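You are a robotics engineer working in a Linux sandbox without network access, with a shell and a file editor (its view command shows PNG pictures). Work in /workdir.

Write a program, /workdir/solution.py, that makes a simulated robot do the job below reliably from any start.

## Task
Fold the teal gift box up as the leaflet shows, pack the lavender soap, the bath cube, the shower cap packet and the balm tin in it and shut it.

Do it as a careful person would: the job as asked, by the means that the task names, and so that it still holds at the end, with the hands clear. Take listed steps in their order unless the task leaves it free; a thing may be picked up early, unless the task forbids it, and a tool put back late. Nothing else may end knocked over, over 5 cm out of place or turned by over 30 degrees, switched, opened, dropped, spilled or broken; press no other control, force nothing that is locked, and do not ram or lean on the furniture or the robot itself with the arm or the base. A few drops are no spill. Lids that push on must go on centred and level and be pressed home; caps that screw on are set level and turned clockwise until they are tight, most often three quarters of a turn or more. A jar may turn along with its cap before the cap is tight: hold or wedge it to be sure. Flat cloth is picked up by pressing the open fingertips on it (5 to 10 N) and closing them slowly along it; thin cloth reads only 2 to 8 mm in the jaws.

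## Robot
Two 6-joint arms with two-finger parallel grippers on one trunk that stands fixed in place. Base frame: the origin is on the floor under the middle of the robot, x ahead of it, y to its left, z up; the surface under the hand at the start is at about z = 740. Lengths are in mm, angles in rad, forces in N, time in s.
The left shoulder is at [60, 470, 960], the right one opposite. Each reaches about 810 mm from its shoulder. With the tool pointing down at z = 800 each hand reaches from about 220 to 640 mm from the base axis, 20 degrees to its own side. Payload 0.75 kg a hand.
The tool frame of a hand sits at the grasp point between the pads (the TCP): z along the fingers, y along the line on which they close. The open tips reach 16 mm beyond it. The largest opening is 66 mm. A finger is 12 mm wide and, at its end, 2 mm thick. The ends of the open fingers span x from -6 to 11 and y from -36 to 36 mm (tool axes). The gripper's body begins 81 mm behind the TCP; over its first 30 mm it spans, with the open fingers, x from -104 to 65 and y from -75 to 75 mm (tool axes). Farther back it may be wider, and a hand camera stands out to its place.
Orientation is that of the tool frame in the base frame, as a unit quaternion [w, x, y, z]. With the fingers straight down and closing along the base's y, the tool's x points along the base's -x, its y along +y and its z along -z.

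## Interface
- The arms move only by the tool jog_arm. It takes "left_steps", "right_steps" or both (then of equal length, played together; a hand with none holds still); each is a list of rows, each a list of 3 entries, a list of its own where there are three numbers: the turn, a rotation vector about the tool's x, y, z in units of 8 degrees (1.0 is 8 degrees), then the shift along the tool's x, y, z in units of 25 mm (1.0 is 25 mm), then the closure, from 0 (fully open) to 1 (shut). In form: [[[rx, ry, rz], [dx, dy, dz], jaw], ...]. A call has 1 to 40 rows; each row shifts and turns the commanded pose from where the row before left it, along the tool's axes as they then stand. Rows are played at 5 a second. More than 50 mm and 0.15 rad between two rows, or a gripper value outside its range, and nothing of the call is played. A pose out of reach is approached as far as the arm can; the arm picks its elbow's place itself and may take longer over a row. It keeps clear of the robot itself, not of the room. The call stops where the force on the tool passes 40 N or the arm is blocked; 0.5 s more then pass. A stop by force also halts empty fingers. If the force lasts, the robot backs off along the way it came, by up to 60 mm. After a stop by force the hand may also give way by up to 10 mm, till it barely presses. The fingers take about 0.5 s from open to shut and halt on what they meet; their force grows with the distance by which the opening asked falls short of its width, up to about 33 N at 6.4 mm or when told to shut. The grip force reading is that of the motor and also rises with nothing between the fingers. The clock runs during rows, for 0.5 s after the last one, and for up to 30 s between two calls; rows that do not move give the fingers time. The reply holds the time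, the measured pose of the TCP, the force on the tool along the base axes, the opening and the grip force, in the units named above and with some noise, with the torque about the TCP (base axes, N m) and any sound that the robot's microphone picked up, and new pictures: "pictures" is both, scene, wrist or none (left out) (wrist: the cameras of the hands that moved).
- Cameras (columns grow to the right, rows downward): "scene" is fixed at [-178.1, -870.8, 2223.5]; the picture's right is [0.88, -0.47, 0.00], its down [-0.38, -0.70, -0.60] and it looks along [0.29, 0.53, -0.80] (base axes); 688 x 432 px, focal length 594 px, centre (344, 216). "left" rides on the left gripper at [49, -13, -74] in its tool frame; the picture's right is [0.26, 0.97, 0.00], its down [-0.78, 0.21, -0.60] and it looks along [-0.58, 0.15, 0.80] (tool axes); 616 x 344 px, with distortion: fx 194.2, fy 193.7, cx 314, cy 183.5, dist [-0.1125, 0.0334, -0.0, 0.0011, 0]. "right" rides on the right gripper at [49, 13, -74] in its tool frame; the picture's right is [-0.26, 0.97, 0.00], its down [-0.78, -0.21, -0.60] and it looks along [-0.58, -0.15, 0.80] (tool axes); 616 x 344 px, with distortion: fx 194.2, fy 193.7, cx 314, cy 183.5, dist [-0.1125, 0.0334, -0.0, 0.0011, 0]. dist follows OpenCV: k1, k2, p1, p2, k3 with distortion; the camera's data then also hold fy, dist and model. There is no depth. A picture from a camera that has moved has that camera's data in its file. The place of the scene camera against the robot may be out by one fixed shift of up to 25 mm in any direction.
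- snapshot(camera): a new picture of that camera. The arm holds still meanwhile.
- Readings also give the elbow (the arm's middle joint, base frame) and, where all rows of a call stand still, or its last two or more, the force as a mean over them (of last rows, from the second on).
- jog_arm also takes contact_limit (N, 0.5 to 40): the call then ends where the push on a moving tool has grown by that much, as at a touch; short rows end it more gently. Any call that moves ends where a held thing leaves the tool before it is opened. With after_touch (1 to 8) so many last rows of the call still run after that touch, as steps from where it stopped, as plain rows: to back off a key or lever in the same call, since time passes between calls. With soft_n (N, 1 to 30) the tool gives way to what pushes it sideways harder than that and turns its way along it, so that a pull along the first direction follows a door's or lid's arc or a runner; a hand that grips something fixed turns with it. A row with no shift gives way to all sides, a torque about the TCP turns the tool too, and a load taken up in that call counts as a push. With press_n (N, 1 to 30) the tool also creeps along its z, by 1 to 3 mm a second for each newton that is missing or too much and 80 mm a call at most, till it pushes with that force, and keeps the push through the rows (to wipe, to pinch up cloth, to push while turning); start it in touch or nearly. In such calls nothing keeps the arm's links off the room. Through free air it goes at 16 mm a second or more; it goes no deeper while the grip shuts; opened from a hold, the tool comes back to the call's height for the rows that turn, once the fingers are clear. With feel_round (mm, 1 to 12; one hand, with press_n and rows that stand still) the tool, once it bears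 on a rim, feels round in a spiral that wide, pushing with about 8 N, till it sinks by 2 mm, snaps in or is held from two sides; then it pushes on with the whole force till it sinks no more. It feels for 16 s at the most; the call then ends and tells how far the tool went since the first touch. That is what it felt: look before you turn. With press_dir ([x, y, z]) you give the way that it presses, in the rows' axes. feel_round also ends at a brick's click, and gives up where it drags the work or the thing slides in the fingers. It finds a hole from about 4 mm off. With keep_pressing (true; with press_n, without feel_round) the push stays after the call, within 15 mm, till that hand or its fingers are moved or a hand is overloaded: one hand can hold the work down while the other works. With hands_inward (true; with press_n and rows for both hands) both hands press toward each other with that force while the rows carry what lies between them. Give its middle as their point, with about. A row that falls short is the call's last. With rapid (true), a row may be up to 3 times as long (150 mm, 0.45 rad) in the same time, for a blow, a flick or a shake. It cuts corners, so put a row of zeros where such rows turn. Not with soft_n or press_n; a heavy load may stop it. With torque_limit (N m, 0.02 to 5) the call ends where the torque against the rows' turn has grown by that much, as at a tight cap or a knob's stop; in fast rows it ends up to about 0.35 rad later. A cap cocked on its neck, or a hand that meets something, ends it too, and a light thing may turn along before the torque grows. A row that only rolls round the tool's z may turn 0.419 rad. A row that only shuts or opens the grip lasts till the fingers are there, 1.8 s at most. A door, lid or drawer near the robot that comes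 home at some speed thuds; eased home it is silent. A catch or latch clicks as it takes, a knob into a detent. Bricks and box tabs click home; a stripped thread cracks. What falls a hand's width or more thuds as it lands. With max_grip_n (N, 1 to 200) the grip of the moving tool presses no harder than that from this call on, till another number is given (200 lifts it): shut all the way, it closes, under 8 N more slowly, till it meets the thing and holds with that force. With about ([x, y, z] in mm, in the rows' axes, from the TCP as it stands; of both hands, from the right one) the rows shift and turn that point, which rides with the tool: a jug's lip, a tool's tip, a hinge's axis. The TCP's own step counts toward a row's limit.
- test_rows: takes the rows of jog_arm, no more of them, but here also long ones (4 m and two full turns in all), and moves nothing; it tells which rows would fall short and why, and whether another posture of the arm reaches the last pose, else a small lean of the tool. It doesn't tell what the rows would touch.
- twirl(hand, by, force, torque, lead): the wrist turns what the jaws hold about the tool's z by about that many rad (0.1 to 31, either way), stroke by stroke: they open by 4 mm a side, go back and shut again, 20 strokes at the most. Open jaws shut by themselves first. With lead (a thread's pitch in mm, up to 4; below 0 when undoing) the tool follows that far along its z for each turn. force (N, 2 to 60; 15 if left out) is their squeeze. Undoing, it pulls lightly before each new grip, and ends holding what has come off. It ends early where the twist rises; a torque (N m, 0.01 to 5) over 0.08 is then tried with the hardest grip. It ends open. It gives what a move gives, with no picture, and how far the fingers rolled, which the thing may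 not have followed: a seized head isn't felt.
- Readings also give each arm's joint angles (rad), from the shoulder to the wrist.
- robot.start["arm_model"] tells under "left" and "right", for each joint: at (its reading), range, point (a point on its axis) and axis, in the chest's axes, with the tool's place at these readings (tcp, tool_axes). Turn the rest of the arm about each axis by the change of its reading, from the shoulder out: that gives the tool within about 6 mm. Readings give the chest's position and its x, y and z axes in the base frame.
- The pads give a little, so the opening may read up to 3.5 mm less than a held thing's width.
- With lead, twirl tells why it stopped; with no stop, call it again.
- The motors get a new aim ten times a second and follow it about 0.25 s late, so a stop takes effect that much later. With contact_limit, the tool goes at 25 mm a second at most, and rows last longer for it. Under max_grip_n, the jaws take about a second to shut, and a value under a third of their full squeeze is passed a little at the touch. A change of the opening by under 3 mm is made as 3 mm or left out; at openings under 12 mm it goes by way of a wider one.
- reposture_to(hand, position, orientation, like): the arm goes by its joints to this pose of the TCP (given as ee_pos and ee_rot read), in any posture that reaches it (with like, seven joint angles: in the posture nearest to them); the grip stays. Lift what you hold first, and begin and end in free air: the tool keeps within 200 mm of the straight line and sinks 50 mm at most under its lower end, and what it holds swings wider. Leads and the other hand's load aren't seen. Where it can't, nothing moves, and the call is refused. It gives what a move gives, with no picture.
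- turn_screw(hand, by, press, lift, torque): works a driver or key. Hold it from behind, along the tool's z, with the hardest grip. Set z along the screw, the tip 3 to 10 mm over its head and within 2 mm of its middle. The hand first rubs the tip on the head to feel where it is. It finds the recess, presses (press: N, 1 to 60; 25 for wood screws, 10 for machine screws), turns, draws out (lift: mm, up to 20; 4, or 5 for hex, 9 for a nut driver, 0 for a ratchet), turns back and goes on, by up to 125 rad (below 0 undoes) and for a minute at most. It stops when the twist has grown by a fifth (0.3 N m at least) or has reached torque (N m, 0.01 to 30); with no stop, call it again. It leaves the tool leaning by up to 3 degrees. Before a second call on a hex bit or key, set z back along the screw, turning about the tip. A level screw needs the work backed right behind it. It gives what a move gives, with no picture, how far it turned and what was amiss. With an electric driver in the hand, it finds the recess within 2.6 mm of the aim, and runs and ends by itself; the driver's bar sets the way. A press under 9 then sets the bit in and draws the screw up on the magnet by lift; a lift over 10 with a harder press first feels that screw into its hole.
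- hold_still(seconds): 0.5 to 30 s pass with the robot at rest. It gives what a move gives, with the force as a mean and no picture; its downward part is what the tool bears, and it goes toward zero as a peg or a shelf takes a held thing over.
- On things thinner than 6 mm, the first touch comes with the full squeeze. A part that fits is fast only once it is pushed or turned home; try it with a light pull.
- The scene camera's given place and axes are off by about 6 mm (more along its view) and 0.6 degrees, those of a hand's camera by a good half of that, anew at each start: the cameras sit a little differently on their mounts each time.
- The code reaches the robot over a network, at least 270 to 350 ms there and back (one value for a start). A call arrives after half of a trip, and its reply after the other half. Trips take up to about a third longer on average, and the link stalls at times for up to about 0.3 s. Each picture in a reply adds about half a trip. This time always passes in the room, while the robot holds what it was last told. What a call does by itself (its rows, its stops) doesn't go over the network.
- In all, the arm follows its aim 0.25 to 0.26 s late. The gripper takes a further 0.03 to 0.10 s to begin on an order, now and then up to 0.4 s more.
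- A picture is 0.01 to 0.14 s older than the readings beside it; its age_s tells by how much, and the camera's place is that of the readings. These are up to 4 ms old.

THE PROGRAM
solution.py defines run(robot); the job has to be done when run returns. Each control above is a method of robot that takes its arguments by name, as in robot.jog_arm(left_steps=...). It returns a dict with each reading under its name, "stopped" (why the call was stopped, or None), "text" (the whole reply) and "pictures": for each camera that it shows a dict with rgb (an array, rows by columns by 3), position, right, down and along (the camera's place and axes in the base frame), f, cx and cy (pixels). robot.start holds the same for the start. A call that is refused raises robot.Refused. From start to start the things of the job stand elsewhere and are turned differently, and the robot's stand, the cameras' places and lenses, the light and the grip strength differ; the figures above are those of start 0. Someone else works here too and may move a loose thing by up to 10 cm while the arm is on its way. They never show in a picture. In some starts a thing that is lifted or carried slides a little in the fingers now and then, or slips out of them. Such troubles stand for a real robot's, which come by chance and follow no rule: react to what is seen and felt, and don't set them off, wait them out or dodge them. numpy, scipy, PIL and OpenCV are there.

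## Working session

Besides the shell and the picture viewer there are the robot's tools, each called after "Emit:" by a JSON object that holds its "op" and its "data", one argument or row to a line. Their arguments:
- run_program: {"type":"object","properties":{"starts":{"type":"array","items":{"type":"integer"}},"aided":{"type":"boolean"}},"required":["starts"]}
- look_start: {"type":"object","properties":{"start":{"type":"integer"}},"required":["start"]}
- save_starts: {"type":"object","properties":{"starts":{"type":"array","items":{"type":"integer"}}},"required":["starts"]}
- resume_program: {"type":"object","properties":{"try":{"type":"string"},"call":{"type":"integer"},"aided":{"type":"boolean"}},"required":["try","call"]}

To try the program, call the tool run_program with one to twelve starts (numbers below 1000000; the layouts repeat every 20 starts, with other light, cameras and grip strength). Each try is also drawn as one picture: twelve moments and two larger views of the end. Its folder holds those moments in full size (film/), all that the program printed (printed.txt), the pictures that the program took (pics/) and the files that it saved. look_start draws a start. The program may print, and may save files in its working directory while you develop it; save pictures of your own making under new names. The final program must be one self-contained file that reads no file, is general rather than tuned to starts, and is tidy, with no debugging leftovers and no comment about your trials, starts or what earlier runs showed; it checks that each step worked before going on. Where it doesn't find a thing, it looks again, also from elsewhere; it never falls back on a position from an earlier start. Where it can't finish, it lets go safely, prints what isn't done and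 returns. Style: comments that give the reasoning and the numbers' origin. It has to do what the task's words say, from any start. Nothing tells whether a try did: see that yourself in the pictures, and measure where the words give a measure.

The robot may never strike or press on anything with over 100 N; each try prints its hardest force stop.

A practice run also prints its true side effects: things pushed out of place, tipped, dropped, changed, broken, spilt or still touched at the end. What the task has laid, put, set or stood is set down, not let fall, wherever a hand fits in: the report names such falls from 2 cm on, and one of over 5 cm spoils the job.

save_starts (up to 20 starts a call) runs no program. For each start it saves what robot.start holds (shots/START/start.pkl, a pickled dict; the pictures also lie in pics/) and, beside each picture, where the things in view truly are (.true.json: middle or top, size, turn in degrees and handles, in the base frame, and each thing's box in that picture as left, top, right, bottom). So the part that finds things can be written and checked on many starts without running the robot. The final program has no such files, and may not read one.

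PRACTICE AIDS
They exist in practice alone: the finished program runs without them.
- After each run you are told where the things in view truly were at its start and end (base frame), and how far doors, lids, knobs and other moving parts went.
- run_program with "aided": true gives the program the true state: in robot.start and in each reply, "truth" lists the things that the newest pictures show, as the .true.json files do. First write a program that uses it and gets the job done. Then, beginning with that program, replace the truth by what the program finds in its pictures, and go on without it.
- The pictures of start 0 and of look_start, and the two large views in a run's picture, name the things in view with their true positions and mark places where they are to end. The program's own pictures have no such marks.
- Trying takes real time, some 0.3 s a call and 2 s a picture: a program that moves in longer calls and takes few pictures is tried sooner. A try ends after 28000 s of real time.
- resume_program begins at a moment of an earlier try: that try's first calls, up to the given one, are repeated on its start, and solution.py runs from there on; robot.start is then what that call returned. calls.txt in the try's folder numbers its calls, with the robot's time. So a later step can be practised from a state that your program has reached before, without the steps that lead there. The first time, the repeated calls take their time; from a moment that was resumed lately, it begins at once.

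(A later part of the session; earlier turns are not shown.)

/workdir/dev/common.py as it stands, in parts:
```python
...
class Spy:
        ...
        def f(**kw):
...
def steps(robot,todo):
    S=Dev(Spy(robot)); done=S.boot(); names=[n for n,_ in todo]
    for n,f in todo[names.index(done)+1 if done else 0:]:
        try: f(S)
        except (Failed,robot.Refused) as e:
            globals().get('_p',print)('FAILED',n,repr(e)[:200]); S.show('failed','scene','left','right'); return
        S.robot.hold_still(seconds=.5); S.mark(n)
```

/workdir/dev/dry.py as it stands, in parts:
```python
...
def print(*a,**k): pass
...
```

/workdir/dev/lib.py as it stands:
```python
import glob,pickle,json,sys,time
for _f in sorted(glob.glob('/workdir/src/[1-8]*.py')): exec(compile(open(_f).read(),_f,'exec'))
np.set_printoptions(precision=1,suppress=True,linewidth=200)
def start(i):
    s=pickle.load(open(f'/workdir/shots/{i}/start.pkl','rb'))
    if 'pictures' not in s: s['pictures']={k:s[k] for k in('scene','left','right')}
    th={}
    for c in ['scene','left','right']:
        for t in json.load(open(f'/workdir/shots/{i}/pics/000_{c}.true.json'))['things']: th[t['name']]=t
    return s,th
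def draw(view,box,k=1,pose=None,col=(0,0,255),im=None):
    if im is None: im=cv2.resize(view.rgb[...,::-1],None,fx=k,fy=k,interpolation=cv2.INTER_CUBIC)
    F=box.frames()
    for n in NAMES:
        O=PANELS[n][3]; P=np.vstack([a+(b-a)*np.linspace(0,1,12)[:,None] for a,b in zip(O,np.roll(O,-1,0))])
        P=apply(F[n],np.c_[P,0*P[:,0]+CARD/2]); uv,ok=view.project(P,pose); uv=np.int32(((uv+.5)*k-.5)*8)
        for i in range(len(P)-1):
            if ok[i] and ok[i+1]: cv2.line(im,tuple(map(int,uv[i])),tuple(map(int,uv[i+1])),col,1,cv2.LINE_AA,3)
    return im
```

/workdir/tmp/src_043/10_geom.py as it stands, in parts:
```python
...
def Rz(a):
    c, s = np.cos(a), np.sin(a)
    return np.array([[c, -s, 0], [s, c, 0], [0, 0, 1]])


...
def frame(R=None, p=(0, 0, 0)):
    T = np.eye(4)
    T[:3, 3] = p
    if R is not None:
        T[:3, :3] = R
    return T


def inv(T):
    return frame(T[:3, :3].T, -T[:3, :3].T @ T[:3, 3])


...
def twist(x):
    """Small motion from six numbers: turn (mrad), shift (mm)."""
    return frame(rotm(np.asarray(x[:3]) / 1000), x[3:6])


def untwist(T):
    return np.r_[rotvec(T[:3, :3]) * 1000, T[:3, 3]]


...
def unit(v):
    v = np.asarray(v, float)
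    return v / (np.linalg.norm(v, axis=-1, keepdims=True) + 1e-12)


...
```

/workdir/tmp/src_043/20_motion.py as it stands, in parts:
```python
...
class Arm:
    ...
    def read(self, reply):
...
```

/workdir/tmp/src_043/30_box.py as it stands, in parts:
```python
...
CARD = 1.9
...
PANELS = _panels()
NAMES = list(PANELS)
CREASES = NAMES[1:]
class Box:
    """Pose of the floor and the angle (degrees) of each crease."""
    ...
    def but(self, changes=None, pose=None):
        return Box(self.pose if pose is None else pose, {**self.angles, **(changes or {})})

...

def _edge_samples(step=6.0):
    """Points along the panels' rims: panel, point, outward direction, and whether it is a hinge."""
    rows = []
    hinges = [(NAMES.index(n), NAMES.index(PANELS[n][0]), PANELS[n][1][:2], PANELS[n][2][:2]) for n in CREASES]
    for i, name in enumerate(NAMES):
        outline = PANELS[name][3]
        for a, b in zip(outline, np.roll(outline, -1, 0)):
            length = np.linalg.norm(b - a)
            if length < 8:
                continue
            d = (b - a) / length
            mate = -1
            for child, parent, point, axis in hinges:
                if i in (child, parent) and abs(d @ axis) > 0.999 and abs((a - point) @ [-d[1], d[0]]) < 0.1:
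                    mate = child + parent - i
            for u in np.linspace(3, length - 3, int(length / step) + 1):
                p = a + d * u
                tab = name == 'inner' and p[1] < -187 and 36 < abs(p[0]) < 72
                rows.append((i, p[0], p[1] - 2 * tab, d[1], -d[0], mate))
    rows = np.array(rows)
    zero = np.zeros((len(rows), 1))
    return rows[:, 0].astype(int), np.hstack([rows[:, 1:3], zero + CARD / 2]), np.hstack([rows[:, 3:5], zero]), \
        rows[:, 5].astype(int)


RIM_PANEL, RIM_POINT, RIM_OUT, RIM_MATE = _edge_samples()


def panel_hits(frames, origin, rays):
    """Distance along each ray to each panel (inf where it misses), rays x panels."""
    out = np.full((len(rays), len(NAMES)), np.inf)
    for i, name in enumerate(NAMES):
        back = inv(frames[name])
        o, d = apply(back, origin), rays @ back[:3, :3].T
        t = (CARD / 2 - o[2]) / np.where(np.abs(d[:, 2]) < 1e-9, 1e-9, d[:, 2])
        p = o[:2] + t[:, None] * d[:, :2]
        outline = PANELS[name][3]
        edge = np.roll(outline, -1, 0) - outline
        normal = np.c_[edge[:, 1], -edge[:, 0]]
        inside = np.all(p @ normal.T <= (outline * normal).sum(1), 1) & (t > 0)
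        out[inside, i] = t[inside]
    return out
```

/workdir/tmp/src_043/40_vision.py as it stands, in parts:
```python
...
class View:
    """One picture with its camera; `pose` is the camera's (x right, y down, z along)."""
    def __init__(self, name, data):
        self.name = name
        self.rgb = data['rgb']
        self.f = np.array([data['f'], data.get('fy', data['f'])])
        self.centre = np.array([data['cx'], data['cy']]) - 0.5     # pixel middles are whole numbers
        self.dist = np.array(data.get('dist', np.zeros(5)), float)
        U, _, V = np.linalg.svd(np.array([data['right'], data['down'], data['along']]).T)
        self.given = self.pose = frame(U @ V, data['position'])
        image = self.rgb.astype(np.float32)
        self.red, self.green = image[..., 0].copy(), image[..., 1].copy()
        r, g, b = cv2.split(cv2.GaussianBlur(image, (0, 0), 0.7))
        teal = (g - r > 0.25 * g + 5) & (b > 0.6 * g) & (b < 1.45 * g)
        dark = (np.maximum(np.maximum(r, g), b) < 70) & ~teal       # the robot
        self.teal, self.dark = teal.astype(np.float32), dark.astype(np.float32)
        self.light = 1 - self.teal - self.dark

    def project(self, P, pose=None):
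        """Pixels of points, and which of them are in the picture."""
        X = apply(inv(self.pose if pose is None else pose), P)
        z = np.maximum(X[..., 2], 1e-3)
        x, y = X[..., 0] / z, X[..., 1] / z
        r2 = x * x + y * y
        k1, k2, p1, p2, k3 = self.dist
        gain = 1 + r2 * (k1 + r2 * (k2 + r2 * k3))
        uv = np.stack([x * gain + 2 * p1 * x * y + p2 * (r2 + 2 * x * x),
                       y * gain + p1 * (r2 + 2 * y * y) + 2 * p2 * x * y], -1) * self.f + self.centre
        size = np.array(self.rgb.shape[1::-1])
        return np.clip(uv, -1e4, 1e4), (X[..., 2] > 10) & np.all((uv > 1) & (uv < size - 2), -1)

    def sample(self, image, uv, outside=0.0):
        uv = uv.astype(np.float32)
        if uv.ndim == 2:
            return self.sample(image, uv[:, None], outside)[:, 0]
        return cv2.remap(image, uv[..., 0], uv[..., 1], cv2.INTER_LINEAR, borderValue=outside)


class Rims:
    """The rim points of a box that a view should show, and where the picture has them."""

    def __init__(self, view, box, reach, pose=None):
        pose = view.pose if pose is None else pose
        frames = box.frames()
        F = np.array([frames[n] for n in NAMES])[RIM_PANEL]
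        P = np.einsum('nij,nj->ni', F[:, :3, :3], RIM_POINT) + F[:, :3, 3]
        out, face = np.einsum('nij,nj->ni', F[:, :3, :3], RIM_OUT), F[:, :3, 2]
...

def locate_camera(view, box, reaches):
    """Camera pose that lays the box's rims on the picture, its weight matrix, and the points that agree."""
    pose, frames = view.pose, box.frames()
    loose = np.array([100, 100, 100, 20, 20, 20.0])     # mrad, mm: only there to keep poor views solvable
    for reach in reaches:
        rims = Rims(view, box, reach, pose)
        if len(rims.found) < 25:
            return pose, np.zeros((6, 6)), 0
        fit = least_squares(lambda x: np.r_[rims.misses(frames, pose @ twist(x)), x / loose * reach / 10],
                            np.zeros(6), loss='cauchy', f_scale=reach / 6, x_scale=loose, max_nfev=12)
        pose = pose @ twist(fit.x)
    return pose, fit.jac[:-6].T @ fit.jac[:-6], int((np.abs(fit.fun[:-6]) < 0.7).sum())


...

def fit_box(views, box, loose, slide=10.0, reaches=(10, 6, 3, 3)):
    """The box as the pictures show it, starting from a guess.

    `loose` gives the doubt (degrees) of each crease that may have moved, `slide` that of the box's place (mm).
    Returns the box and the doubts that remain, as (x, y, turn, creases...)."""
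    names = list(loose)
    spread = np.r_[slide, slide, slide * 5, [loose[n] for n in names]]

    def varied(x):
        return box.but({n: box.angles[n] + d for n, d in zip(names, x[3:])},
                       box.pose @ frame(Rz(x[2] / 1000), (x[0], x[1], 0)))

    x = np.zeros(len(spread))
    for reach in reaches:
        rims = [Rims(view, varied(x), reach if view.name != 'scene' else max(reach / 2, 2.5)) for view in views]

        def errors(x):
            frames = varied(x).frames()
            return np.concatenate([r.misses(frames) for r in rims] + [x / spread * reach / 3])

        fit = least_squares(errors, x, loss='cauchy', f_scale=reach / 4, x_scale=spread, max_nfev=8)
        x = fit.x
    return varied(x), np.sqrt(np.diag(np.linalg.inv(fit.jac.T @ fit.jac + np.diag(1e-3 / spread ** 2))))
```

View /workdir/tmp/v.png

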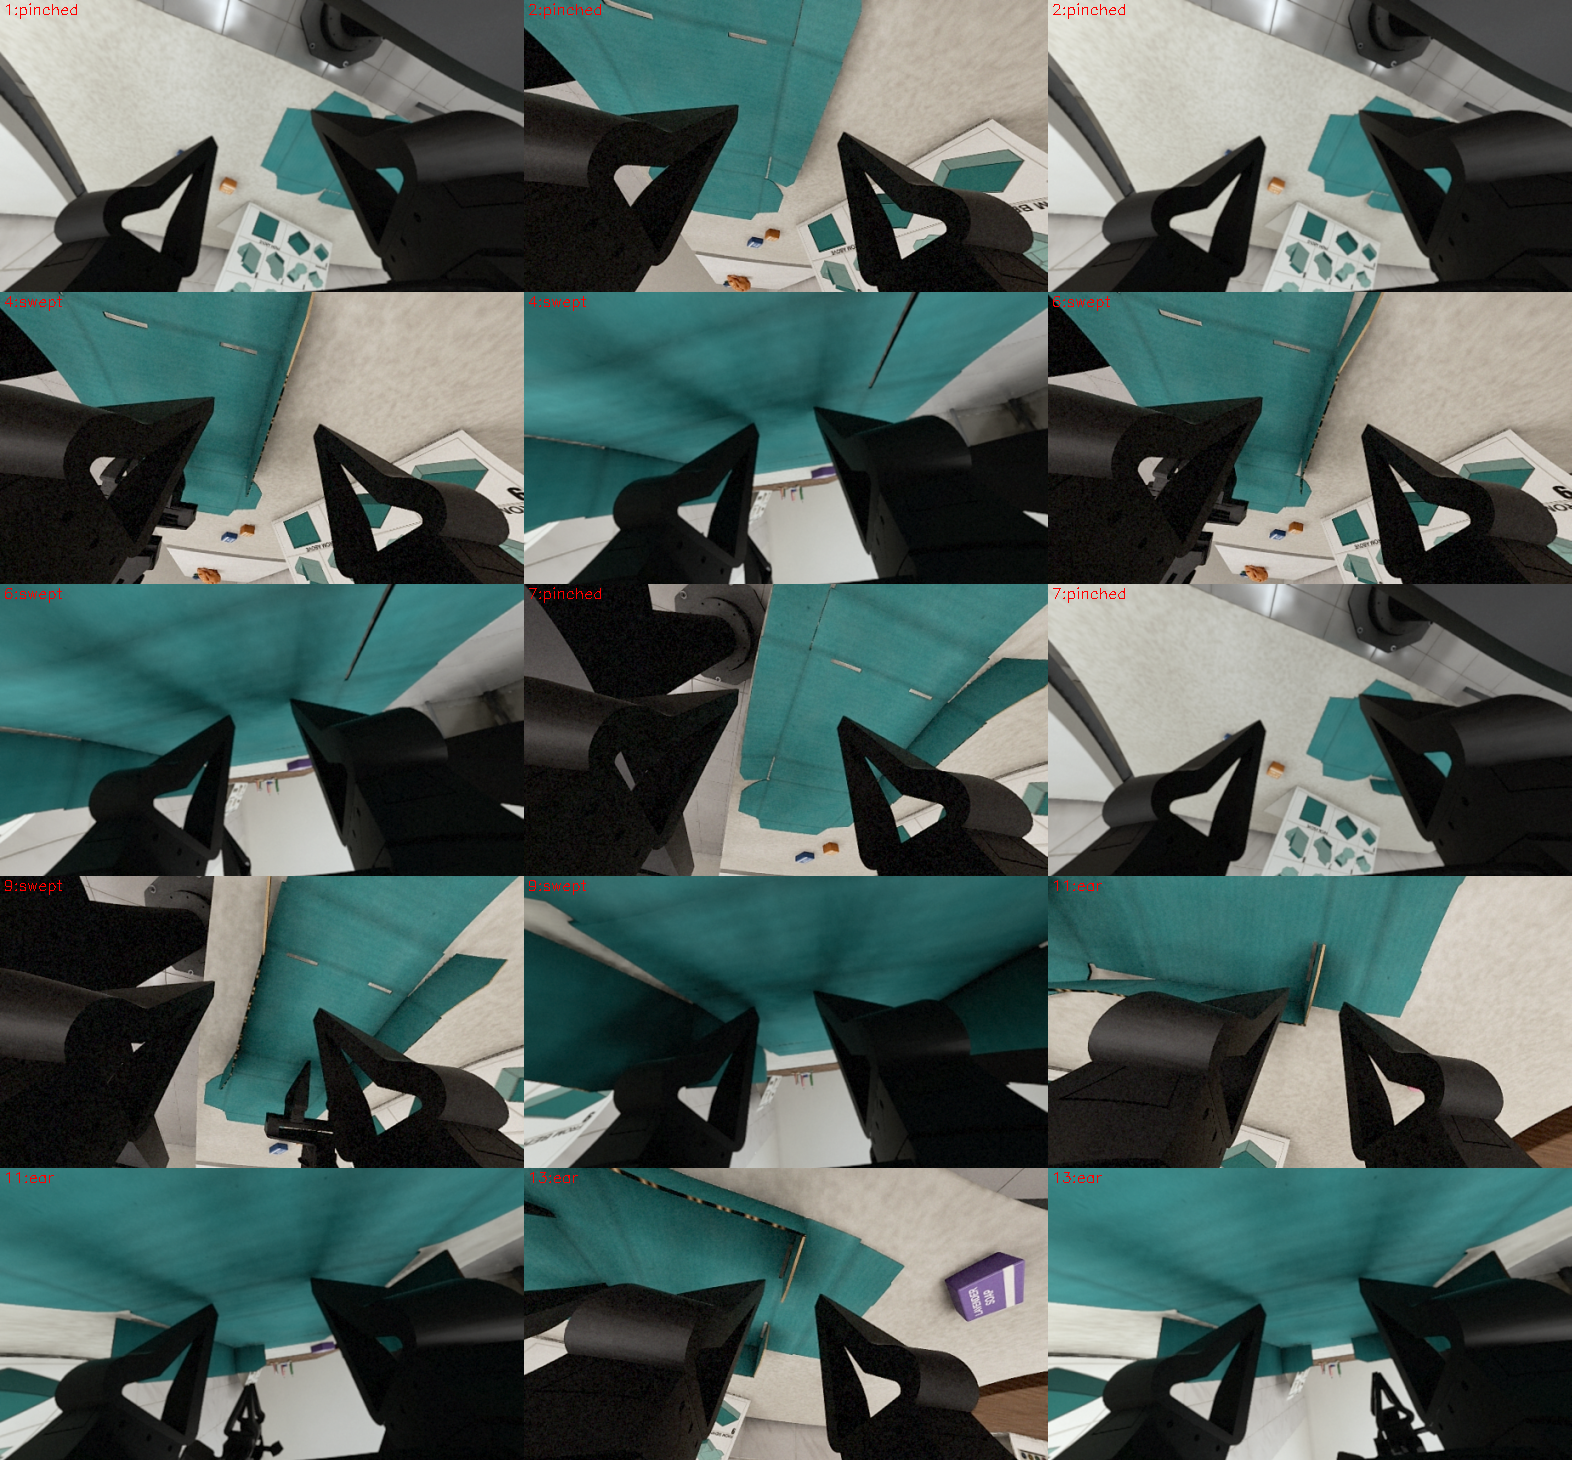

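```bash
cd /workdir; python3 - <<'P'
s=open('src/40_vision.py').read()
a=s.index("        self.red, self.green ="); b=s.index("    def project(")
s=s[:a]+'''        self.red = image[..., 0].copy()
        r, g, b = cv2.split(cv2.GaussianBlur(image, (0, 0), 0.7))
        teal = (g - r > 0.25 * g + 5) & (b > 0.6 * g) & (b < 1.45 * g)
        dark = (np.maximum(np.maximum(r, g), b) < 70) & ~teal       # the robot
        self.teal, self.dark = teal.astype(np.float32), dark.astype(np.float32)
        self.light = 1 - self.teal - self.dark
        # The card's cut edges are tan: thin lines of red within the teal.
        disc = cv2.getStructuringElement(cv2.MORPH_ELLIPSE, (9, 9))
        within = cv2.erode(cv2.morphologyEx(self.teal, cv2.MORPH_CLOSE, disc), np.ones((3, 3)))
        self.tan = cv2.GaussianBlur(cv2.morphologyEx(r, cv2.MORPH_TOPHAT, disc) * within, (0, 0), 0.8)

'''+s[b:]
s=s.replace("        r2 = x * x + y * y\n","        r2 = np.minimum(x * x + y * y, 9)\n")
s=s.replace("""        uv = np.stack([x * gain + 2 * p1 * x * y + p2 * (r2 + 2 * x * x),
                       y * gain + p1 * (r2 + 2 * y * y) + 2 * p2 * x * y], -1) * self.f + self.centre
""","""        gain = gain + 2 * np.clip(p1 * y + p2 * x, -0.1, 0.1)
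        uv = np.stack([x * gain + p2 * r2, y * gain + p1 * r2], -1) * self.f + self.centre
""")
a=s.index("class Rims:"); b=s.index("def locate_camera(")
s=s[:a]+'''    def covers(self, frames):
        """Teal less light pixels within the box's outline: greatest where the outline is right."""
        uv, seen = self.project(carried(frames, OUTLINE_PANEL, OUTLINE_POINT))
        mask = np.zeros(self.teal.shape, np.uint8)
        for i in np.unique(OUTLINE_PANEL[seen]):
            cv2.fillPoly(mask, [np.int32(uv[OUTLINE_PANEL == i] * 8)], 1, shift=3)
        return (cv2.mean(self.teal, mask)[0] - cv2.mean(self.light, mask)[0]) * cv2.countNonZero(mask)


class Rims:
    """The rim points of a box that a view should show: on its outline, or as a cut edge before other card."""

    def __init__(self, view, frames, pose=None, among=slice(None)):
        pose = view.pose if pose is None else pose
        eye, panel, local = pose[:3, 3], RIM_PANEL[among], RIM_POINT[among]
        P = carried(frames, panel, local)
        out, face = carried(frames, panel, local + RIM_OUT[among]) - P, carried(frames, panel, local + (0, 0, 1)) - P
        along = np.cross(face, out)
        depth = np.linalg.norm(P - eye, axis=1)
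        pixel = (depth / view.f[0])[:, None]
        # `away` is across the line of sight and off the panel; the outer of the card's two faces makes the outline.
        away = unit(np.cross(along, P - eye))
        away *= np.where((away * out).sum(1) < 0, -1, 1)[:, None]
        lift = np.sign((face * away).sum(1))[:, None] * CARD / 2
        n, i = len(P), np.arange(len(P))
        hits = panel_hits(frames, eye, unit(np.vstack([P + face * lift + away * d * pixel for d in (2.5, -1.5)]) - eye))
        hits[n + i, panel] = np.inf
        outline, hidden = np.isinf(hits[:n].min(1)), hits[n:].min(1) < depth - 4
        cut = ~outline & (RIM_MATE[among] < 0) & (hits[:n].min(1) > depth + 8) & \\
            ((out * (eye - P)).sum(1) / depth * CARD > 0.8 * pixel[:, 0])
        lift[cut] = 0
        P = P + face * lift
        uv, seen = view.project(P, pose)
        keep = seen & ~hidden & (outline | cut)
        self.view, self.panel, self.cut = view, panel[keep], cut[keep]
        self.local, self.uv = (local + lift * (0, 0, 1))[keep], uv[keep]
        self.tangent = view.project((P + along * 0.5)[keep], pose)[0] - self.uv
        n = unit(self.tangent[:, ::-1] * (1, -1))
        self.normal = n * np.sign(((view.project((P + away * 0.5)[keep], pose)[0] - self.uv) * n).sum(1))[:, None]

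    def across(self, image, steps, outside=0.0, aside=0.0):
        """The image along each point's normal."""
        line = (self.uv + aside * unit(self.tangent))[:, None] + steps[None, :, None] * self.normal[:, None]
        return self.view.sample(image, line, outside) if len(line) else np.zeros(line.shape[:2])

    def on_cuts(self):
        """Pixels of tan line that lie under the model's cut edges."""
        tan = np.clip(self.across(self.view.tan, np.arange(-1.0, 2)).mean(1) / 30 - 0.25, 0, 1)
        return (tan * self.cut * np.linalg.norm(self.tangent, axis=1)).sum() * 2 * RIM_STEP

    def search(self, reach):
        """Look along each normal for the step from teal to a light background, or for the tan line."""
        view = self.view
        s = np.arange(-reach - 3, reach + 3.01, 0.5)
        red = self.across(view.red, s, np.nan)
        step = np.nan_to_num(red[:, 8:-4] - red[:, 4:-8])
        fits = (self.across(view.teal, s[:-12]) > 0.5) & (self.across(view.light, s[12:]) > 0.5) & (step > 25)
        s = s[6:-6]
        line = np.mean([self.across(view.tan, s, aside=d) for d in (-2, 0, 2)], 0)
        strength = np.where(self.cut[:, None], line, step)
        fits = np.where(self.cut[:, None], line > 12, fits)
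        k = np.argmax(strength * fits * np.exp(-0.5 * (s / reach) ** 2), 1)
        i = np.arange(len(k))
        self.good = fits[i, k] & (k > 0) & (k < len(s) - 1)
        k = np.clip(k, 1, len(s) - 2)
        a, b, c = strength[i, k - 1], strength[i, k], strength[i, k + 1]
        # Blur draws a step 0.2 px into the darker card.
        d = s[k] + 0.5 * np.clip(0.5 * (a - c) / np.minimum(a - 2 * b + c, -1e-6), -1, 1) + 0.2 * ~self.cut
        self.found = self.uv + d[:, None] * self.normal
        return self

    def misses(self, frames, pose=None):
        """Pixels by which the model's rims lie outside those found."""
        g = self.good
        return ((self.view.project(carried(frames, self.panel[g], self.local[g]), pose)[0] - self.found[g]) * self.normal[g]).sum(1)


'''+s[b:]
s=s.replace("rims = Rims(view, box, reach, pose)\n        if len(rims.found) < 25:","rims = Rims(view, frames, pose).search(reach)\n        if rims.good.sum() < 25:")
a=s.index("def fit_box(")
s=s[:a].rstrip()+'''


def scan_creases(views, box, loose):
    """Each doubtful crease in turn is set to the angle that best explains the pictures."""
    guess = box.angles
    for sweep in range(2 if len(loose) > 1 else 1):
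        for name, doubt in loose.items():
            moved = np.isin(RIM_PANEL, [NAMES.index(n) for n in carried_by(name)])

            def merit(angle):
                frames = box.but({name: angle}).frames()
                seen = sum(v.covers(frames) + (v.name != 'scene' and 4 * Rims(v, frames, among=moved).on_cuts())
                           for v in views)
                return seen - 15 * ((angle - guess[name]) / doubt) ** 2

            reach = 2.5 * doubt / (1 + sweep)
            angles = box.angles[name] + np.linspace(-reach, reach, 2 * int(min(reach / 2, 22)) + 3)
            box = box.but({name: max(angles, key=merit)})
    return box


def scan_place(views, box, step):
    """Slide and turn the box for as long as its outline covers the teal better."""
    def merit(T):
        return sum(v.covers(box.but(pose=T).frames()) * (10 if v.name == 'scene' else 1) for v in views)

    pose = box.pose
    while step > 2:
        moves = [frame(Rz(a * step / 200), (x * step, y * step, 0)) for x, y, a in np.vstack([np.zeros(3), np.eye(3), -np.eye(3)])]
        best = int(np.argmax([merit(pose @ M) for M in moves]))
        pose, step = pose @ moves[best], step if best else step / 2
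    return box.but(pose=pose)


def fit_box(views, box, loose, reaches):
    """Lay the box's rims on the edges in the pictures; each camera may give by what the calibration leaves.

    `loose` gives the doubt (degrees) of each crease that may have moved.  Returns the box and the doubts that remain."""
    names = list(loose)
    spread = np.r_[10, 10, 50, [loose[n] for n in names], np.tile([1.0, 1, 1, 0.3, 0.3, 0.3], len(views))]

    def varied(x):
        return box.but({n: box.angles[n] + d for n, d in zip(names, x[3:])}, box.pose @ frame(Rz(x[2] / 1000), (x[0], x[1], 0)))

    def cameras(x):
        return [v.pose @ twist(d) for v, d in zip(views, x[3 + len(names):].reshape(-1, 6))]

    x = np.zeros(len(spread))
    for reach in reaches:
        rims = [Rims(v, varied(x).frames(), T).search(reach if v.name != 'scene' else 2.5) for v, T in zip(views, cameras(x))]

        def errors(x):
            frames = varied(x).frames()
            return np.concatenate([r.misses(frames, T) for r, T in zip(rims, cameras(x))] + [x / spread * reach / 6])

        fit = least_squares(errors, x, loss='cauchy', f_scale=reach / 4, x_scale=spread, max_nfev=6)
        x = fit.x
    doubts = np.sqrt(np.diag(np.linalg.inv(fit.jac.T @ fit.jac + np.diag(1e-3 / spread ** 2))))
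    return varied(x), dict(zip(['x', 'y', 'turn'] + names, doubts))


def track_box(views, box, loose):
    box = scan_creases(views, scan_place(views, box, 8), loose)
    return fit_box(views, box, loose, (8, 4, 3))
'''
open('src/40_vision.py','w').write(s)
s=open('src/30_box.py').read()
s=s.replace("def _edge_samples(step=6.0):","RIM_STEP = 6.0\n\n\ndef _edge_samples():").replace("int(length / step) + 1","int(length / RIM_STEP) + 1")
s=s.replace("RIM_PANEL, RIM_POINT, RIM_OUT, RIM_MATE = _edge_samples()\n",'''RIM_PANEL, RIM_POINT, RIM_OUT, RIM_MATE = _edge_samples()
# Outlines in six pieces an edge, since the hands' lenses bend straight lines.
OUTLINE_PANEL = np.concatenate([[i] * 6 * len(PANELS[n][3]) for i, n in enumerate(NAMES)])
OUTLINE_POINT = np.array([np.r_[a + (b - a) * k / 6, CARD / 2] for *_, outline in PANELS.values()
                          for a, b in zip(outline, np.roll(outline, -1, 0)) for k in range(6)])


def carried(frames, panels, points):
    """Where points of the flat blank are, given the panel of each."""
    F = np.array([frames[n] for n in NAMES])[panels]
    return np.einsum('nij,nj->ni', F[:, :3, :3], points) + F[:, :3, 3]


def carried_by(name):
    """A panel and all that hang on it."""
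    return [name] + [n for child in CREASES if PANELS[child][0] == name for n in carried_by(child)]
''')
open('src/30_box.py','w').write(s)
P
cat >> dev/lib.py <<'E'
def logged_view(v):
    P=v['pose']; V=View(v['name'],dict(rgb=v['rgb'],f=v['f'][0],fy=v['f'][1],cx=v['centre'][0]+.5,cy=v['centre'][1]+.5,dist=v['dist'],right=P[:3,0],down=P[:3,1],along=P[:3,2],position=P[:3,3])); return V
E
cat > dev/t22.py <<'P'
exec(open('/workdir/dev/lib.py').read())
rng=np.random.default_rng(0)
def loose_for(s,prev):
    t=s['tag']; a=s['ang']; d={k:abs(a[k]-prev.get(k,0)) for k in a}
    if t in('pinched','swept'):
        if t=='pinched' and prev['ear_f+']>50: return dict(front=4,top=4,inner=12) if prev['front']<60 else dict(lid=3,flap=12)
        n=max(('side+','side-'),key=lambda k:d.get(k,0)); return {n:10,**({'ear_f'+n[-1]:15,'ear_b'+n[-1]:15} if t=='swept' else {})}
    if t=='ear': return {max((k for k in d if 'ear' in k),key=d.get):10}
    if t in('raised','bent','rolled'): return dict(front=10,top=5,inner=10)
    if t=='back up' or t.startswith('flap') or t.startswith('shut') or t=='lid half': return dict(back=10,lid=6,flap=10)
    if t.startswith('wing'): return {'back':4,'lid':2,'flap':8,max(('wing+','wing-'),key=lambda k:d.get(k,0)):10}
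    return {}
for r in sys.argv[1:]:
    o=pickle.load(open(f'runs/{r}/log.pkl','rb'))
    for i,s in enumerate(o['shots']):
        if 'fit' not in s: continue
        V=[logged_view(v) for v in s['views']]; true=Box(*s['fit']); L=loose_for(s,s['box'][1])
        g=true.but({k:true.angles[k]+rng.normal()*d for k,d in L.items()},true.pose@frame(Rz(rng.normal()*.02),np.r_[rng.normal(size=2)*6,0]))
        t=time.time(); b,sd=track_box(V,g,L)
        print(r[:3],i,s['tag'],untwist(inv(true.pose)@b.pose)[2:5],' '.join('%s %.0f %+.1f(%.1f)'%(k,true.angles[k],b.angles[k]-true.angles[k],sd[k]) for k in L),'%.1fs'%(time.time()-t))
P
python3 dev/t22.py 032_start19 033_start19 038_start19 040_start19 043_start19
```

```text
032 0 pinched [ 0.5 -0.3 -0.4] side- 1 +0.1(0.7) 0.5s
032 1 pinched [ 0.2 -0.2 -0.5] side- 4 +0.1(0.7) 0.6s
032 2 pinched [ 0.2 -0.2 -0.4] side- 19 -0.8(1.0) 0.5s
032 4 swept [-1.3  0.1 -0.2] side- 86 -0.1(0.4) ear_f- -0 +1.9(0.5) ear_b- -0 +13.2(33.1) 1.2s
032 6 swept [-2.8  0.1 -2. ] side- 88 +1.4(0.4) ear_f- -12 +2.1(0.6) ear_b- -12 -2.4(1.3) 1.3s
032 7 pinched [-0.  -0.3 -0.5] side+ 16 -0.4(1.0) 0.5s
032 9 swept [ 0.3 -0.5 -0.7] side+ 89 +1.4(0.8) ear_f+ -12 +11.8(0.9) ear_b+ -12 -0.5(0.7) 1.3s
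032 11 ear [-0.6  0.  -0.3] ear_f- 87 -0.6(0.5) 0.5s
032 13 ear [ 0.9 -0.  -0.6] ear_f+ 88 -0.5(0.6) 0.5s
032 14 dragged [-0.  -0.2 -0.3]  0.5s
032 16 ear [-0.7 -0.8 -2.9] ear_b- 92 -0.1(0.8) 0.7s
032 18 ear [-0.5 -0.1 -1.2] ear_b+ 94 -0.1(0.9) 0.5s
032 19 dragged [ 0.3 -0.  -0.3]  0.2s
032 20 pinched [ 0.6  0.7 -0.6] front -0 +9.8(1.0) top 1 -23.5(40.3) inner 0 +4.6(44.7) 0.9s
032 21 pinched [ 0.1 -0.1 -0.1] front -0 +2.0(1.8) top 1 -12.4(16.1) inner 9 +8.5(16.2) 0.9s
032 23 raised [ 1.4  0.  -0.3] front 39 -0.1(2.1) top 1 +3.6(23.1) inner 12 -3.9(21.1) 1.0s
033 1 bent [-0.8  0.1 -0.9] front 35 +1.3(1.3) top 2 -7.7(9.5) inner 68 +6.5(9.1) 1.0s
033 11 rolled [ 3.3 -0.4  7.2] front 86 -9.1(3.3) top 42 -11.9(10.5) inner 97 -38.8(40.8) 1.0s
038 8 rolled [ 0.1 -0.2 -1.4] front 90 +1.3(0.5) top 87 -21.4(6.7) inner 92 -70.1(11.0) 1.0s
040 0 pinched [ 0.4 -0.3 -0.7] lid -0 -0.0(0.2) flap 19 -0.6(1.7) 0.8s
040 2 back up [ 0.5 -0.  -0.4] back 38 +0.2(1.1) lid -0 -0.5(1.5) flap 20 +0.2(0.6) 1.2s
040 4 wing bent [ 1.1  0.3 -0.6] back 36 +0.1(1.0) lid -0 -0.3(1.3) flap 14 +0.3(3.3) wing- 66 -0.2(0.6) 1.2s
040 7 wing [ 1.2 -0.4 -0.2] back 38 -0.3(1.2) lid -0 +1.1(1.6) flap 14 -4.2(1.5) wing- 83 +0.9(0.7) 1.0s
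040 9 wing bent [-0.5 -0.1 -0.4] back 37 +0.1(0.6) lid -0 -0.2(0.9) flap 6 -0.6(1.1) wing+ 65 +1.0(0.4) 1.2s
040 12 wing [ 6.6  0.4 -0.2] back 37 -0.6(0.9) lid -0 -1.1(1.2) flap 6 +0.6(1.7) wing+ 93 +0.0(2.1) 1.2s
040 14 flap bent [ 0.7  0.3 -0.3] back 37 +0.4(0.7) lid -0 -0.6(1.0) flap 66 +0.2(0.7) 1.3s
040 17 flap [ 1.6  0.  -0.8] back 32 -0.9(0.7) lid -41 +0.9(0.8) flap 66 -31.9(1.7) 1.2s
043 4 lid half [3.  0.8 0.1] back 90 -0.3(1.3) lid 33 +0.1(1.5) flap 80 -5.2(1.8) 1.2s
043 13 shut [ 0.2  0.1 -0.1] back 88 +0.1(0.7) lid 93 -1.4(0.7) flap 87 -41.2(186.8) 1.1s
043 14 shut 30 [0.6 1.4 1. ] back 88 +2.6(0.9) lid 93 -4.2(0.9) flap 87 -1.1(20.0) 1.2s
```

```bash
cd /workdir; cat > dev/t23.py <<'P'
exec(open('/workdir/dev/lib.py').read())
IT=['lavender soap','balm tin','bath cube','shower cap packet']
rows=[]; stats={n:[] for n in IT}
for n in IT:
    row=[]
    for i in range(20):
        s,_=start(i); best=None
        for c in ('scene','left','right'):
            for t in json.load(open(f'/workdir/shots/{i}/pics/000_{c}.true.json'))['things']:
                if t['name']==n:
                    bx=[v for k,v in t.items() if 'box' in k][0]; a=(bx[2]-bx[0])*(bx[3]-bx[1])
                    im=s['pictures'][c]['rgb'][max(0,int(bx[1])-4):int(bx[3])+5,max(0,int(bx[0])-4):int(bx[2])+5]
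                    if (i%2==0)==(c=='scene') or best is None: best=im
        row.append(cv2.resize(best[...,::-1],(76,76),interpolation=cv2.INTER_CUBIC) if best is not None and best.size else np.zeros((76,76,3),'u1'))
    rows.append(np.hstack(row))
sc=[cv2.resize(start(i)[0]['pictures']['scene']['rgb'][...,::-1],(506,318),interpolation=cv2.INTER_AREA) for i in (0,3,7,10,12,16)]
G=np.vstack([np.hstack(sc[:3]),np.hstack(sc[3:])]); G=cv2.copyMakeBorder(G,0,0,0,2,0)
cv2.imwrite('/workdir/tmp/v.png',np.vstack(rows+[G]))
for i in range(20):
    s,th=start(i); L=th.get('gift box leaflet',{})
    print(i,*['%s(%d,%d,%d)'%(n.split()[1][:4],*th[n]['centre'][:2],th[n]['yaw']) for n in IT if n in th],'leaf',L.get('centre'),L.get('yaw'),L.get('size') if i==0 else '')
P
python3 dev/t23.py
```

```text
Traceback (most recent call last):
  File "/workdir/dev/t23.py", line 11, in <module>
    bx=[v for k,v in t.items() if 'box' in k][0]; a=(bx[2]-bx[0])*(bx[3]-bx[1])
       ~~~~~~~~~~~~~~~~~~~~~~~~~~~~~~~~~~~~~~^^^
IndexError: list index out of range
```

View /workdir/tmp/v.png

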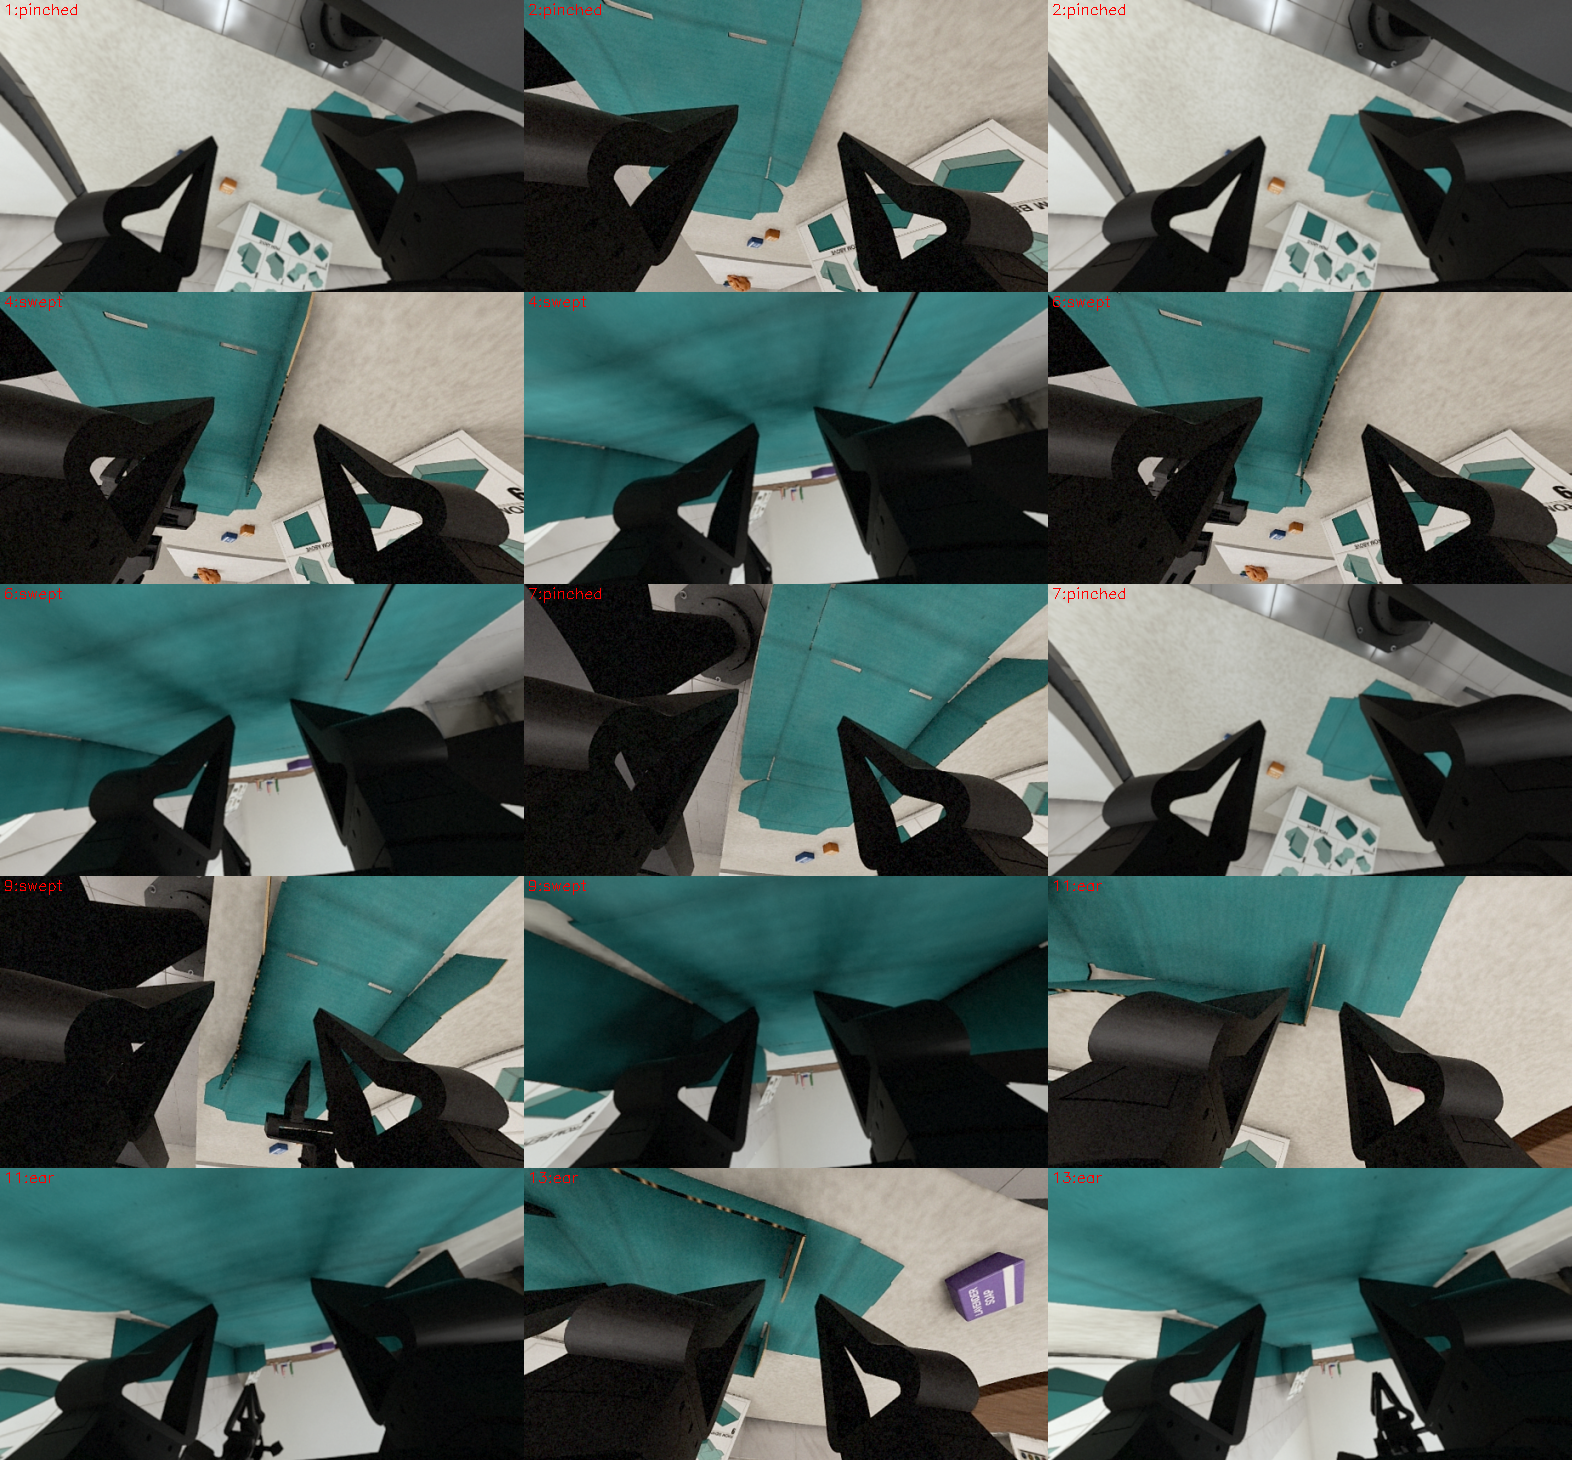

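```bash
cd /workdir; python3 -c "
import json
print([t for t in json.load(open('shots/0/pics/000_scene.true.json'))['things'] if 'soap' in t['name']])"; sed -i "s/\[v for k,v in t.items() if 'box' in k\]\[0\]/[v for k,v in t.items() if isinstance(v,list) and len(v)==4][0]/" dev/t23.py; python3 dev/t23.py
```

```text
[{'name': 'lavender soap', 'centre': [511.0, 389.0, 751.0], 'size': [62.0, 42.0, 22.0], 'yaw': -59.0, 'tilt': 0, 'foot_top_z': [740.0, 762.0], 'box': [337, 139, 351, 155]}]Traceback (most recent call last):
  File "/workdir/dev/t23.py", line 11, in <module>
    bx=[v for k,v in t.items() if isinstance(v,list) and len(v)==4][0]; a=(bx[2]-bx[0])*(bx[3]-bx[1])
       ~~~~~~~~~~~~~~~~~~~~~~~~~~~~~~~~~~~~~~~~~~~~~~~~~~~~~~~~~~~~^^^
IndexError: list index out of range
```

```bash
cd /workdir; sed -i "s/if t\['name'\]==n:/if t['name']==n and 'box' in t:/" dev/t23.py; python3 dev/t23.py
```

```text
0 soap(511,389,-59) tin(269,344,25) cube(369,-318,39) cap(520,-380,-158) leaf None None None
1 soap(581,322,-24) tin(300,267,38) cube(322,-291,125) cap(403,-358,-79) leaf None None 
2 soap(286,356,-52) tin(555,300,118) cube(596,-532,-82) cap(376,-458,-177) leaf None None 
3 soap(514,405,-35) tin(382,521,-134) cube(409,-344,161) cap(492,-357,148) leaf None None 
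4 soap(408,293,-60) tin(285,288,125) cube(229,-271,-79) cap(476,-436,6) leaf None None 
5 soap(543,287,112) tin(423,384,-105) cube(533,-380,87) cap(551,-280,145) leaf None None 
6 soap(570,424,150) tin(380,306,-169) cube(426,-335,83) cap(689,-149,41) leaf None None 
7 soap(599,450,-21) tin(314,382,-141) cube(643,-429,26) cap(400,-311,67) leaf None None 
8 soap(612,397,-166) tin(584,486,17) cube(534,-394,-143) cap(660,-223,76) leaf None None 
9 soap(413,381,-66) tin(573,213,-42) cube(396,-425,48) cap(590,-416,-23) leaf None None 
10 soap(509,259,-6) tin(316,335,165) cube(337,-371,-155) cap(407,-378,-5) leaf None None 
11 soap(521,374,173) tin(421,403,82) cube(625,-328,15) cap(288,-282,-9) leaf None None 
12 soap(474,337,-93) tin(388,340,11) cube(647,-354,-13) cap(572,-274,-90) leaf None None 
13 soap(483,269,-26) tin(401,378,128) cube(317,-373,131) cap(415,-399,-119) leaf None None 
14 soap(277,398,60) tin(309,320,-10) cube(358,-366,155) cap(419,-474,88) leaf None None 
15 soap(367,276,-95) tin(493,416,-75) cube(627,-447,-82) cap(630,-360,-128) leaf None None 
16 soap(409,341,100) tin(333,477,45) cube(577,-355,-165) cap(564,-269,-177) leaf None None 
17 soap(527,268,53) tin(270,332,-112) cube(558,-384,83) cap(335,-392,-64) leaf None None 
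18 soap(558,401,-14) tin(434,432,116) cube(646,-309,108) cap(640,-206,-177) leaf None None 
19 soap(318,325,-116) tin(582,297,-24) cube(569,-326,-103) cap(528,-432,-101) leaf None None 
```

View /workdir/tmp/v.png

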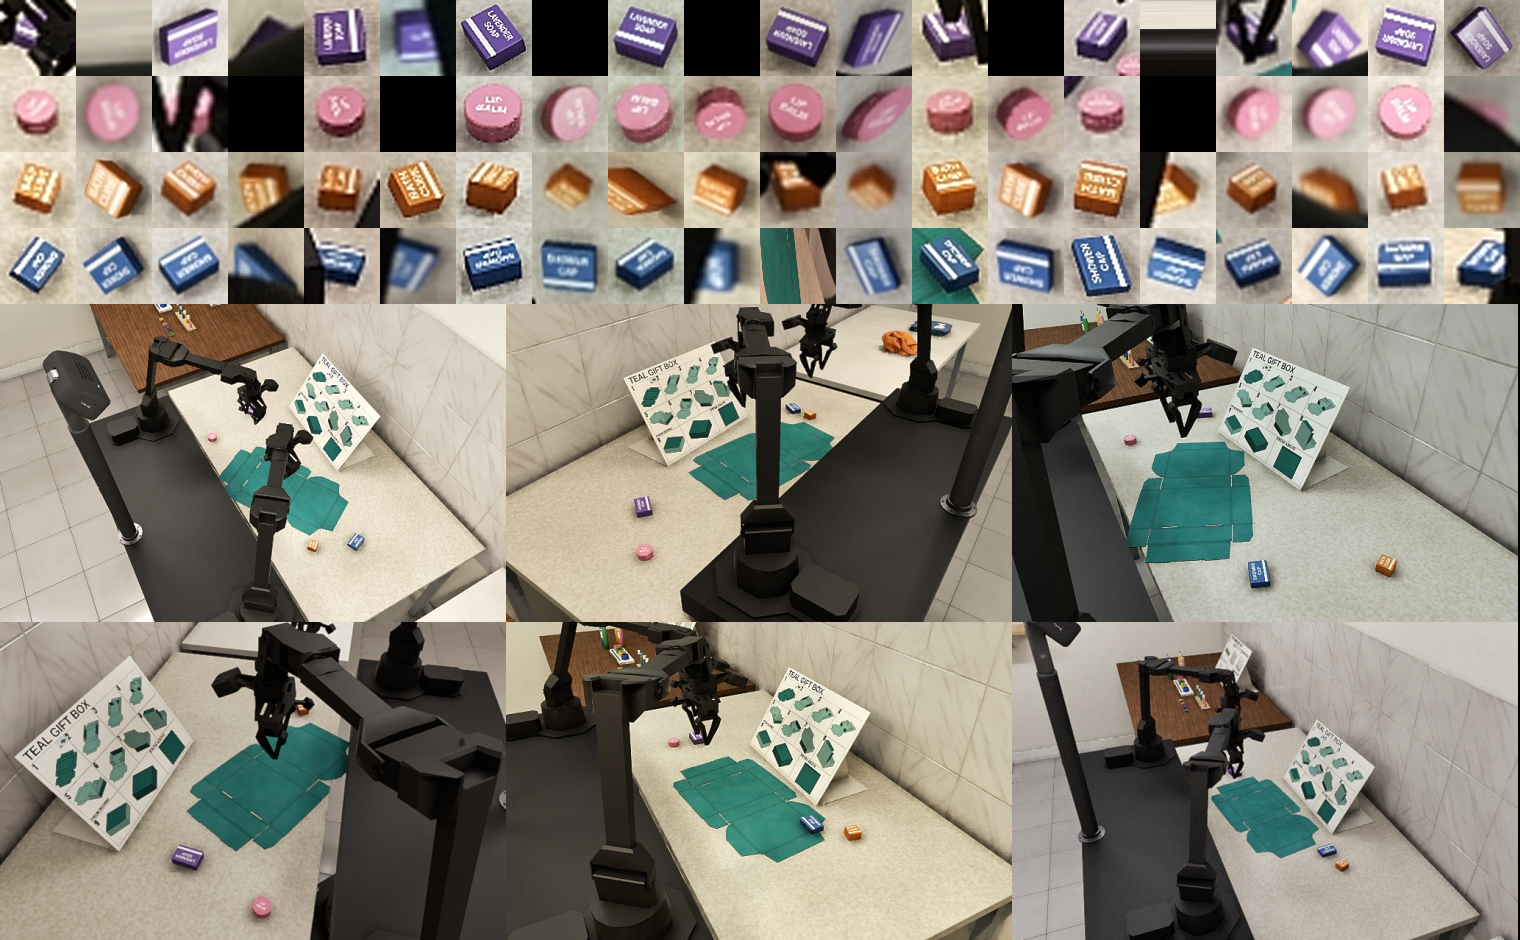

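```bash
cd /workdir; cat > dev/t24.py <<'P'
exec(open('/workdir/dev/lib.py').read())
IT=['lavender soap','balm tin','bath cube','shower cap packet']
R={n:[] for n in IT+['table','box']}
for i in range(20):
    s,th=start(i)
    for c in ('scene','left','right'):
        hsv=cv2.cvtColor(cv2.GaussianBlur(s['pictures'][c]['rgb'].astype('f4')/255,(0,0),.7),cv2.COLOR_RGB2HSV)
        V=View(c,s['pictures'][c]); m=V.teal>0
        if m.sum()>500: R['box'].append(np.r_[np.percentile(hsv[m][:,0],(5,50,95)),100*np.percentile(hsv[m][:,1],(10,50,90)),255*np.median(hsv[m][:,2])])
        for t in json.load(open(f'/workdir/shots/{i}/pics/000_{c}.true.json'))['things']:
            if t['name'] in IT and 'box' in t:
                b=t['box']; p=hsv[b[1]:b[3]+1,b[0]:b[2]+1].reshape(-1,3); h0=(268,343,26,212)[IT.index(t['name'])]
                d=(p[:,0]-h0+180)%360-180; k=(abs(d)<30)&(p[:,1]>(.3,.25,.45,.35)[IT.index(t['name'])])&(p[:,2]>.15)
                if k.mean()>.3: R[t['name']].append(np.r_[h0+np.percentile(d[k],(5,50,95)),100*np.percentile(p[k,1],(10,50,90)),255*np.median(p[k,2])])
        g=np.array([[x,y,740] for x in range(300,560,20) for y in (-480,-440,440,480)],float); uv,ok=V.project(g); p=hsv[np.int32(uv[ok,1]),np.int32(uv[ok,0])]; p=p[p[:,2]>.4]
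        if len(p)>5: R['table'].append(np.r_[np.percentile(p[:,0],(5,50,95)),100*np.percentile(p[:,1],(10,50,90)),255*np.median(p[:,2])])
for n,r in R.items(): print(n,len(r),'\n  min',np.min(r,0),'\n  med',np.median(r,0),'\n  max',np.max(r,0))
P
python3 dev/t24.py; cat dev/t12.py | cut -c1-260; grep -l leaflet shots/*/pics/*.true.json | wc -l; python3 -c "
import json
for i in range(20):
  for c in ('scene','left','right'):
    L=[t for t in json.load(open(f'shots/{i}/pics/000_{c}.true.json'))['things'] if 'leaflet' in t['name']]
    if L: print(i,{k:v for k,v in L[0].items() if k in('centre','top','size','yaw','name')}); break"
```

```text
lavender soap 13 
  min [242.1 248.2 251.3  31.5  39.9  44.4  58.7] 
  med [262.4 264.5 272.9  33.5  42.9  51.9 128. ] 
  max [270.3 274.  285.2  36.8  49.6  59.7 183.3]
balm tin 30 
  min [333.5 336.1 344.4  25.1  26.4  29.  107.6] 
  med [344.3 349.4 365.3  27.2  34.9  48.8 205. ] 
  max [358.5 361.8 371.5  35.3  46.   54.2 252.1]
bath cube 29 
  min [19.6 22.  25.9 46.6 55.4 79.3 98.3] 
  med [ 21.7  24.4  31.6  48.5  68.   87.9 135.5] 
  max [ 24.1  28.5  35.9  53.7  82.7  92.2 202.4]
shower cap packet 17 
  min [185.8 210.1 213.6  37.3  46.4  56.3  78.1] 
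  med [214.8 216.5 218.7  39.3  52.6  67.1 140.3] 
  max [218.2 219.2 222.3  41.9  59.4  73.2 169.5]
table 59 
  min [ 19.5  23.6  26.5   1.9   2.9   4.9 176.5] 
  med [ 35.9  38.4  43.3   9.4  10.7  13.2 210.7] 
  max [171.8 181.1 340.2  28.9  29.4  30.7 254.3]
box 60 
  min [156.2 165.9 167.4  40.9  55.1  59.   85.7] 
  med [172.  177.  178.4  55.9  61.3  64.8 115.8] 
  max [179.2 184.  185.1  61.2  68.8  71.9 157. ]
exec(open('/workdir/dev/lib.py').read())
for i in range(20):
    s,th=start(i); b=th['teal gift box']
    print(i,np.round(b['centre'][:2]) if 'centre' in b else b, round(b['yaw']), *[(n[:4],*[int(v) for v in (th[n].get('centre') or th[n].get('top'))[:2]]) for n in ('lavender soap','balm tin','bath cube','shower cap packet') if n in th])
s,th=start(0)
for n in ('teal gift box','teal gift box lid','teal gift box inner wall','bath cube'): print(th[n])
0/workdir/dev/t24.py:14: RuntimeWarning: Mean of empty slice.
  if k.mean()>.3: R[t['name']].append(np.r_[h0+np.percentile(d[k],(5,50,95)),100*np.percentile(p[k,1],(10,50,90)),255*np.median(p[k,2])])
numpy/_core/_methods.py:144: RuntimeWarning: invalid value encountered in scalar divide
  ret = ret.dtype.type(ret / rcount)
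```

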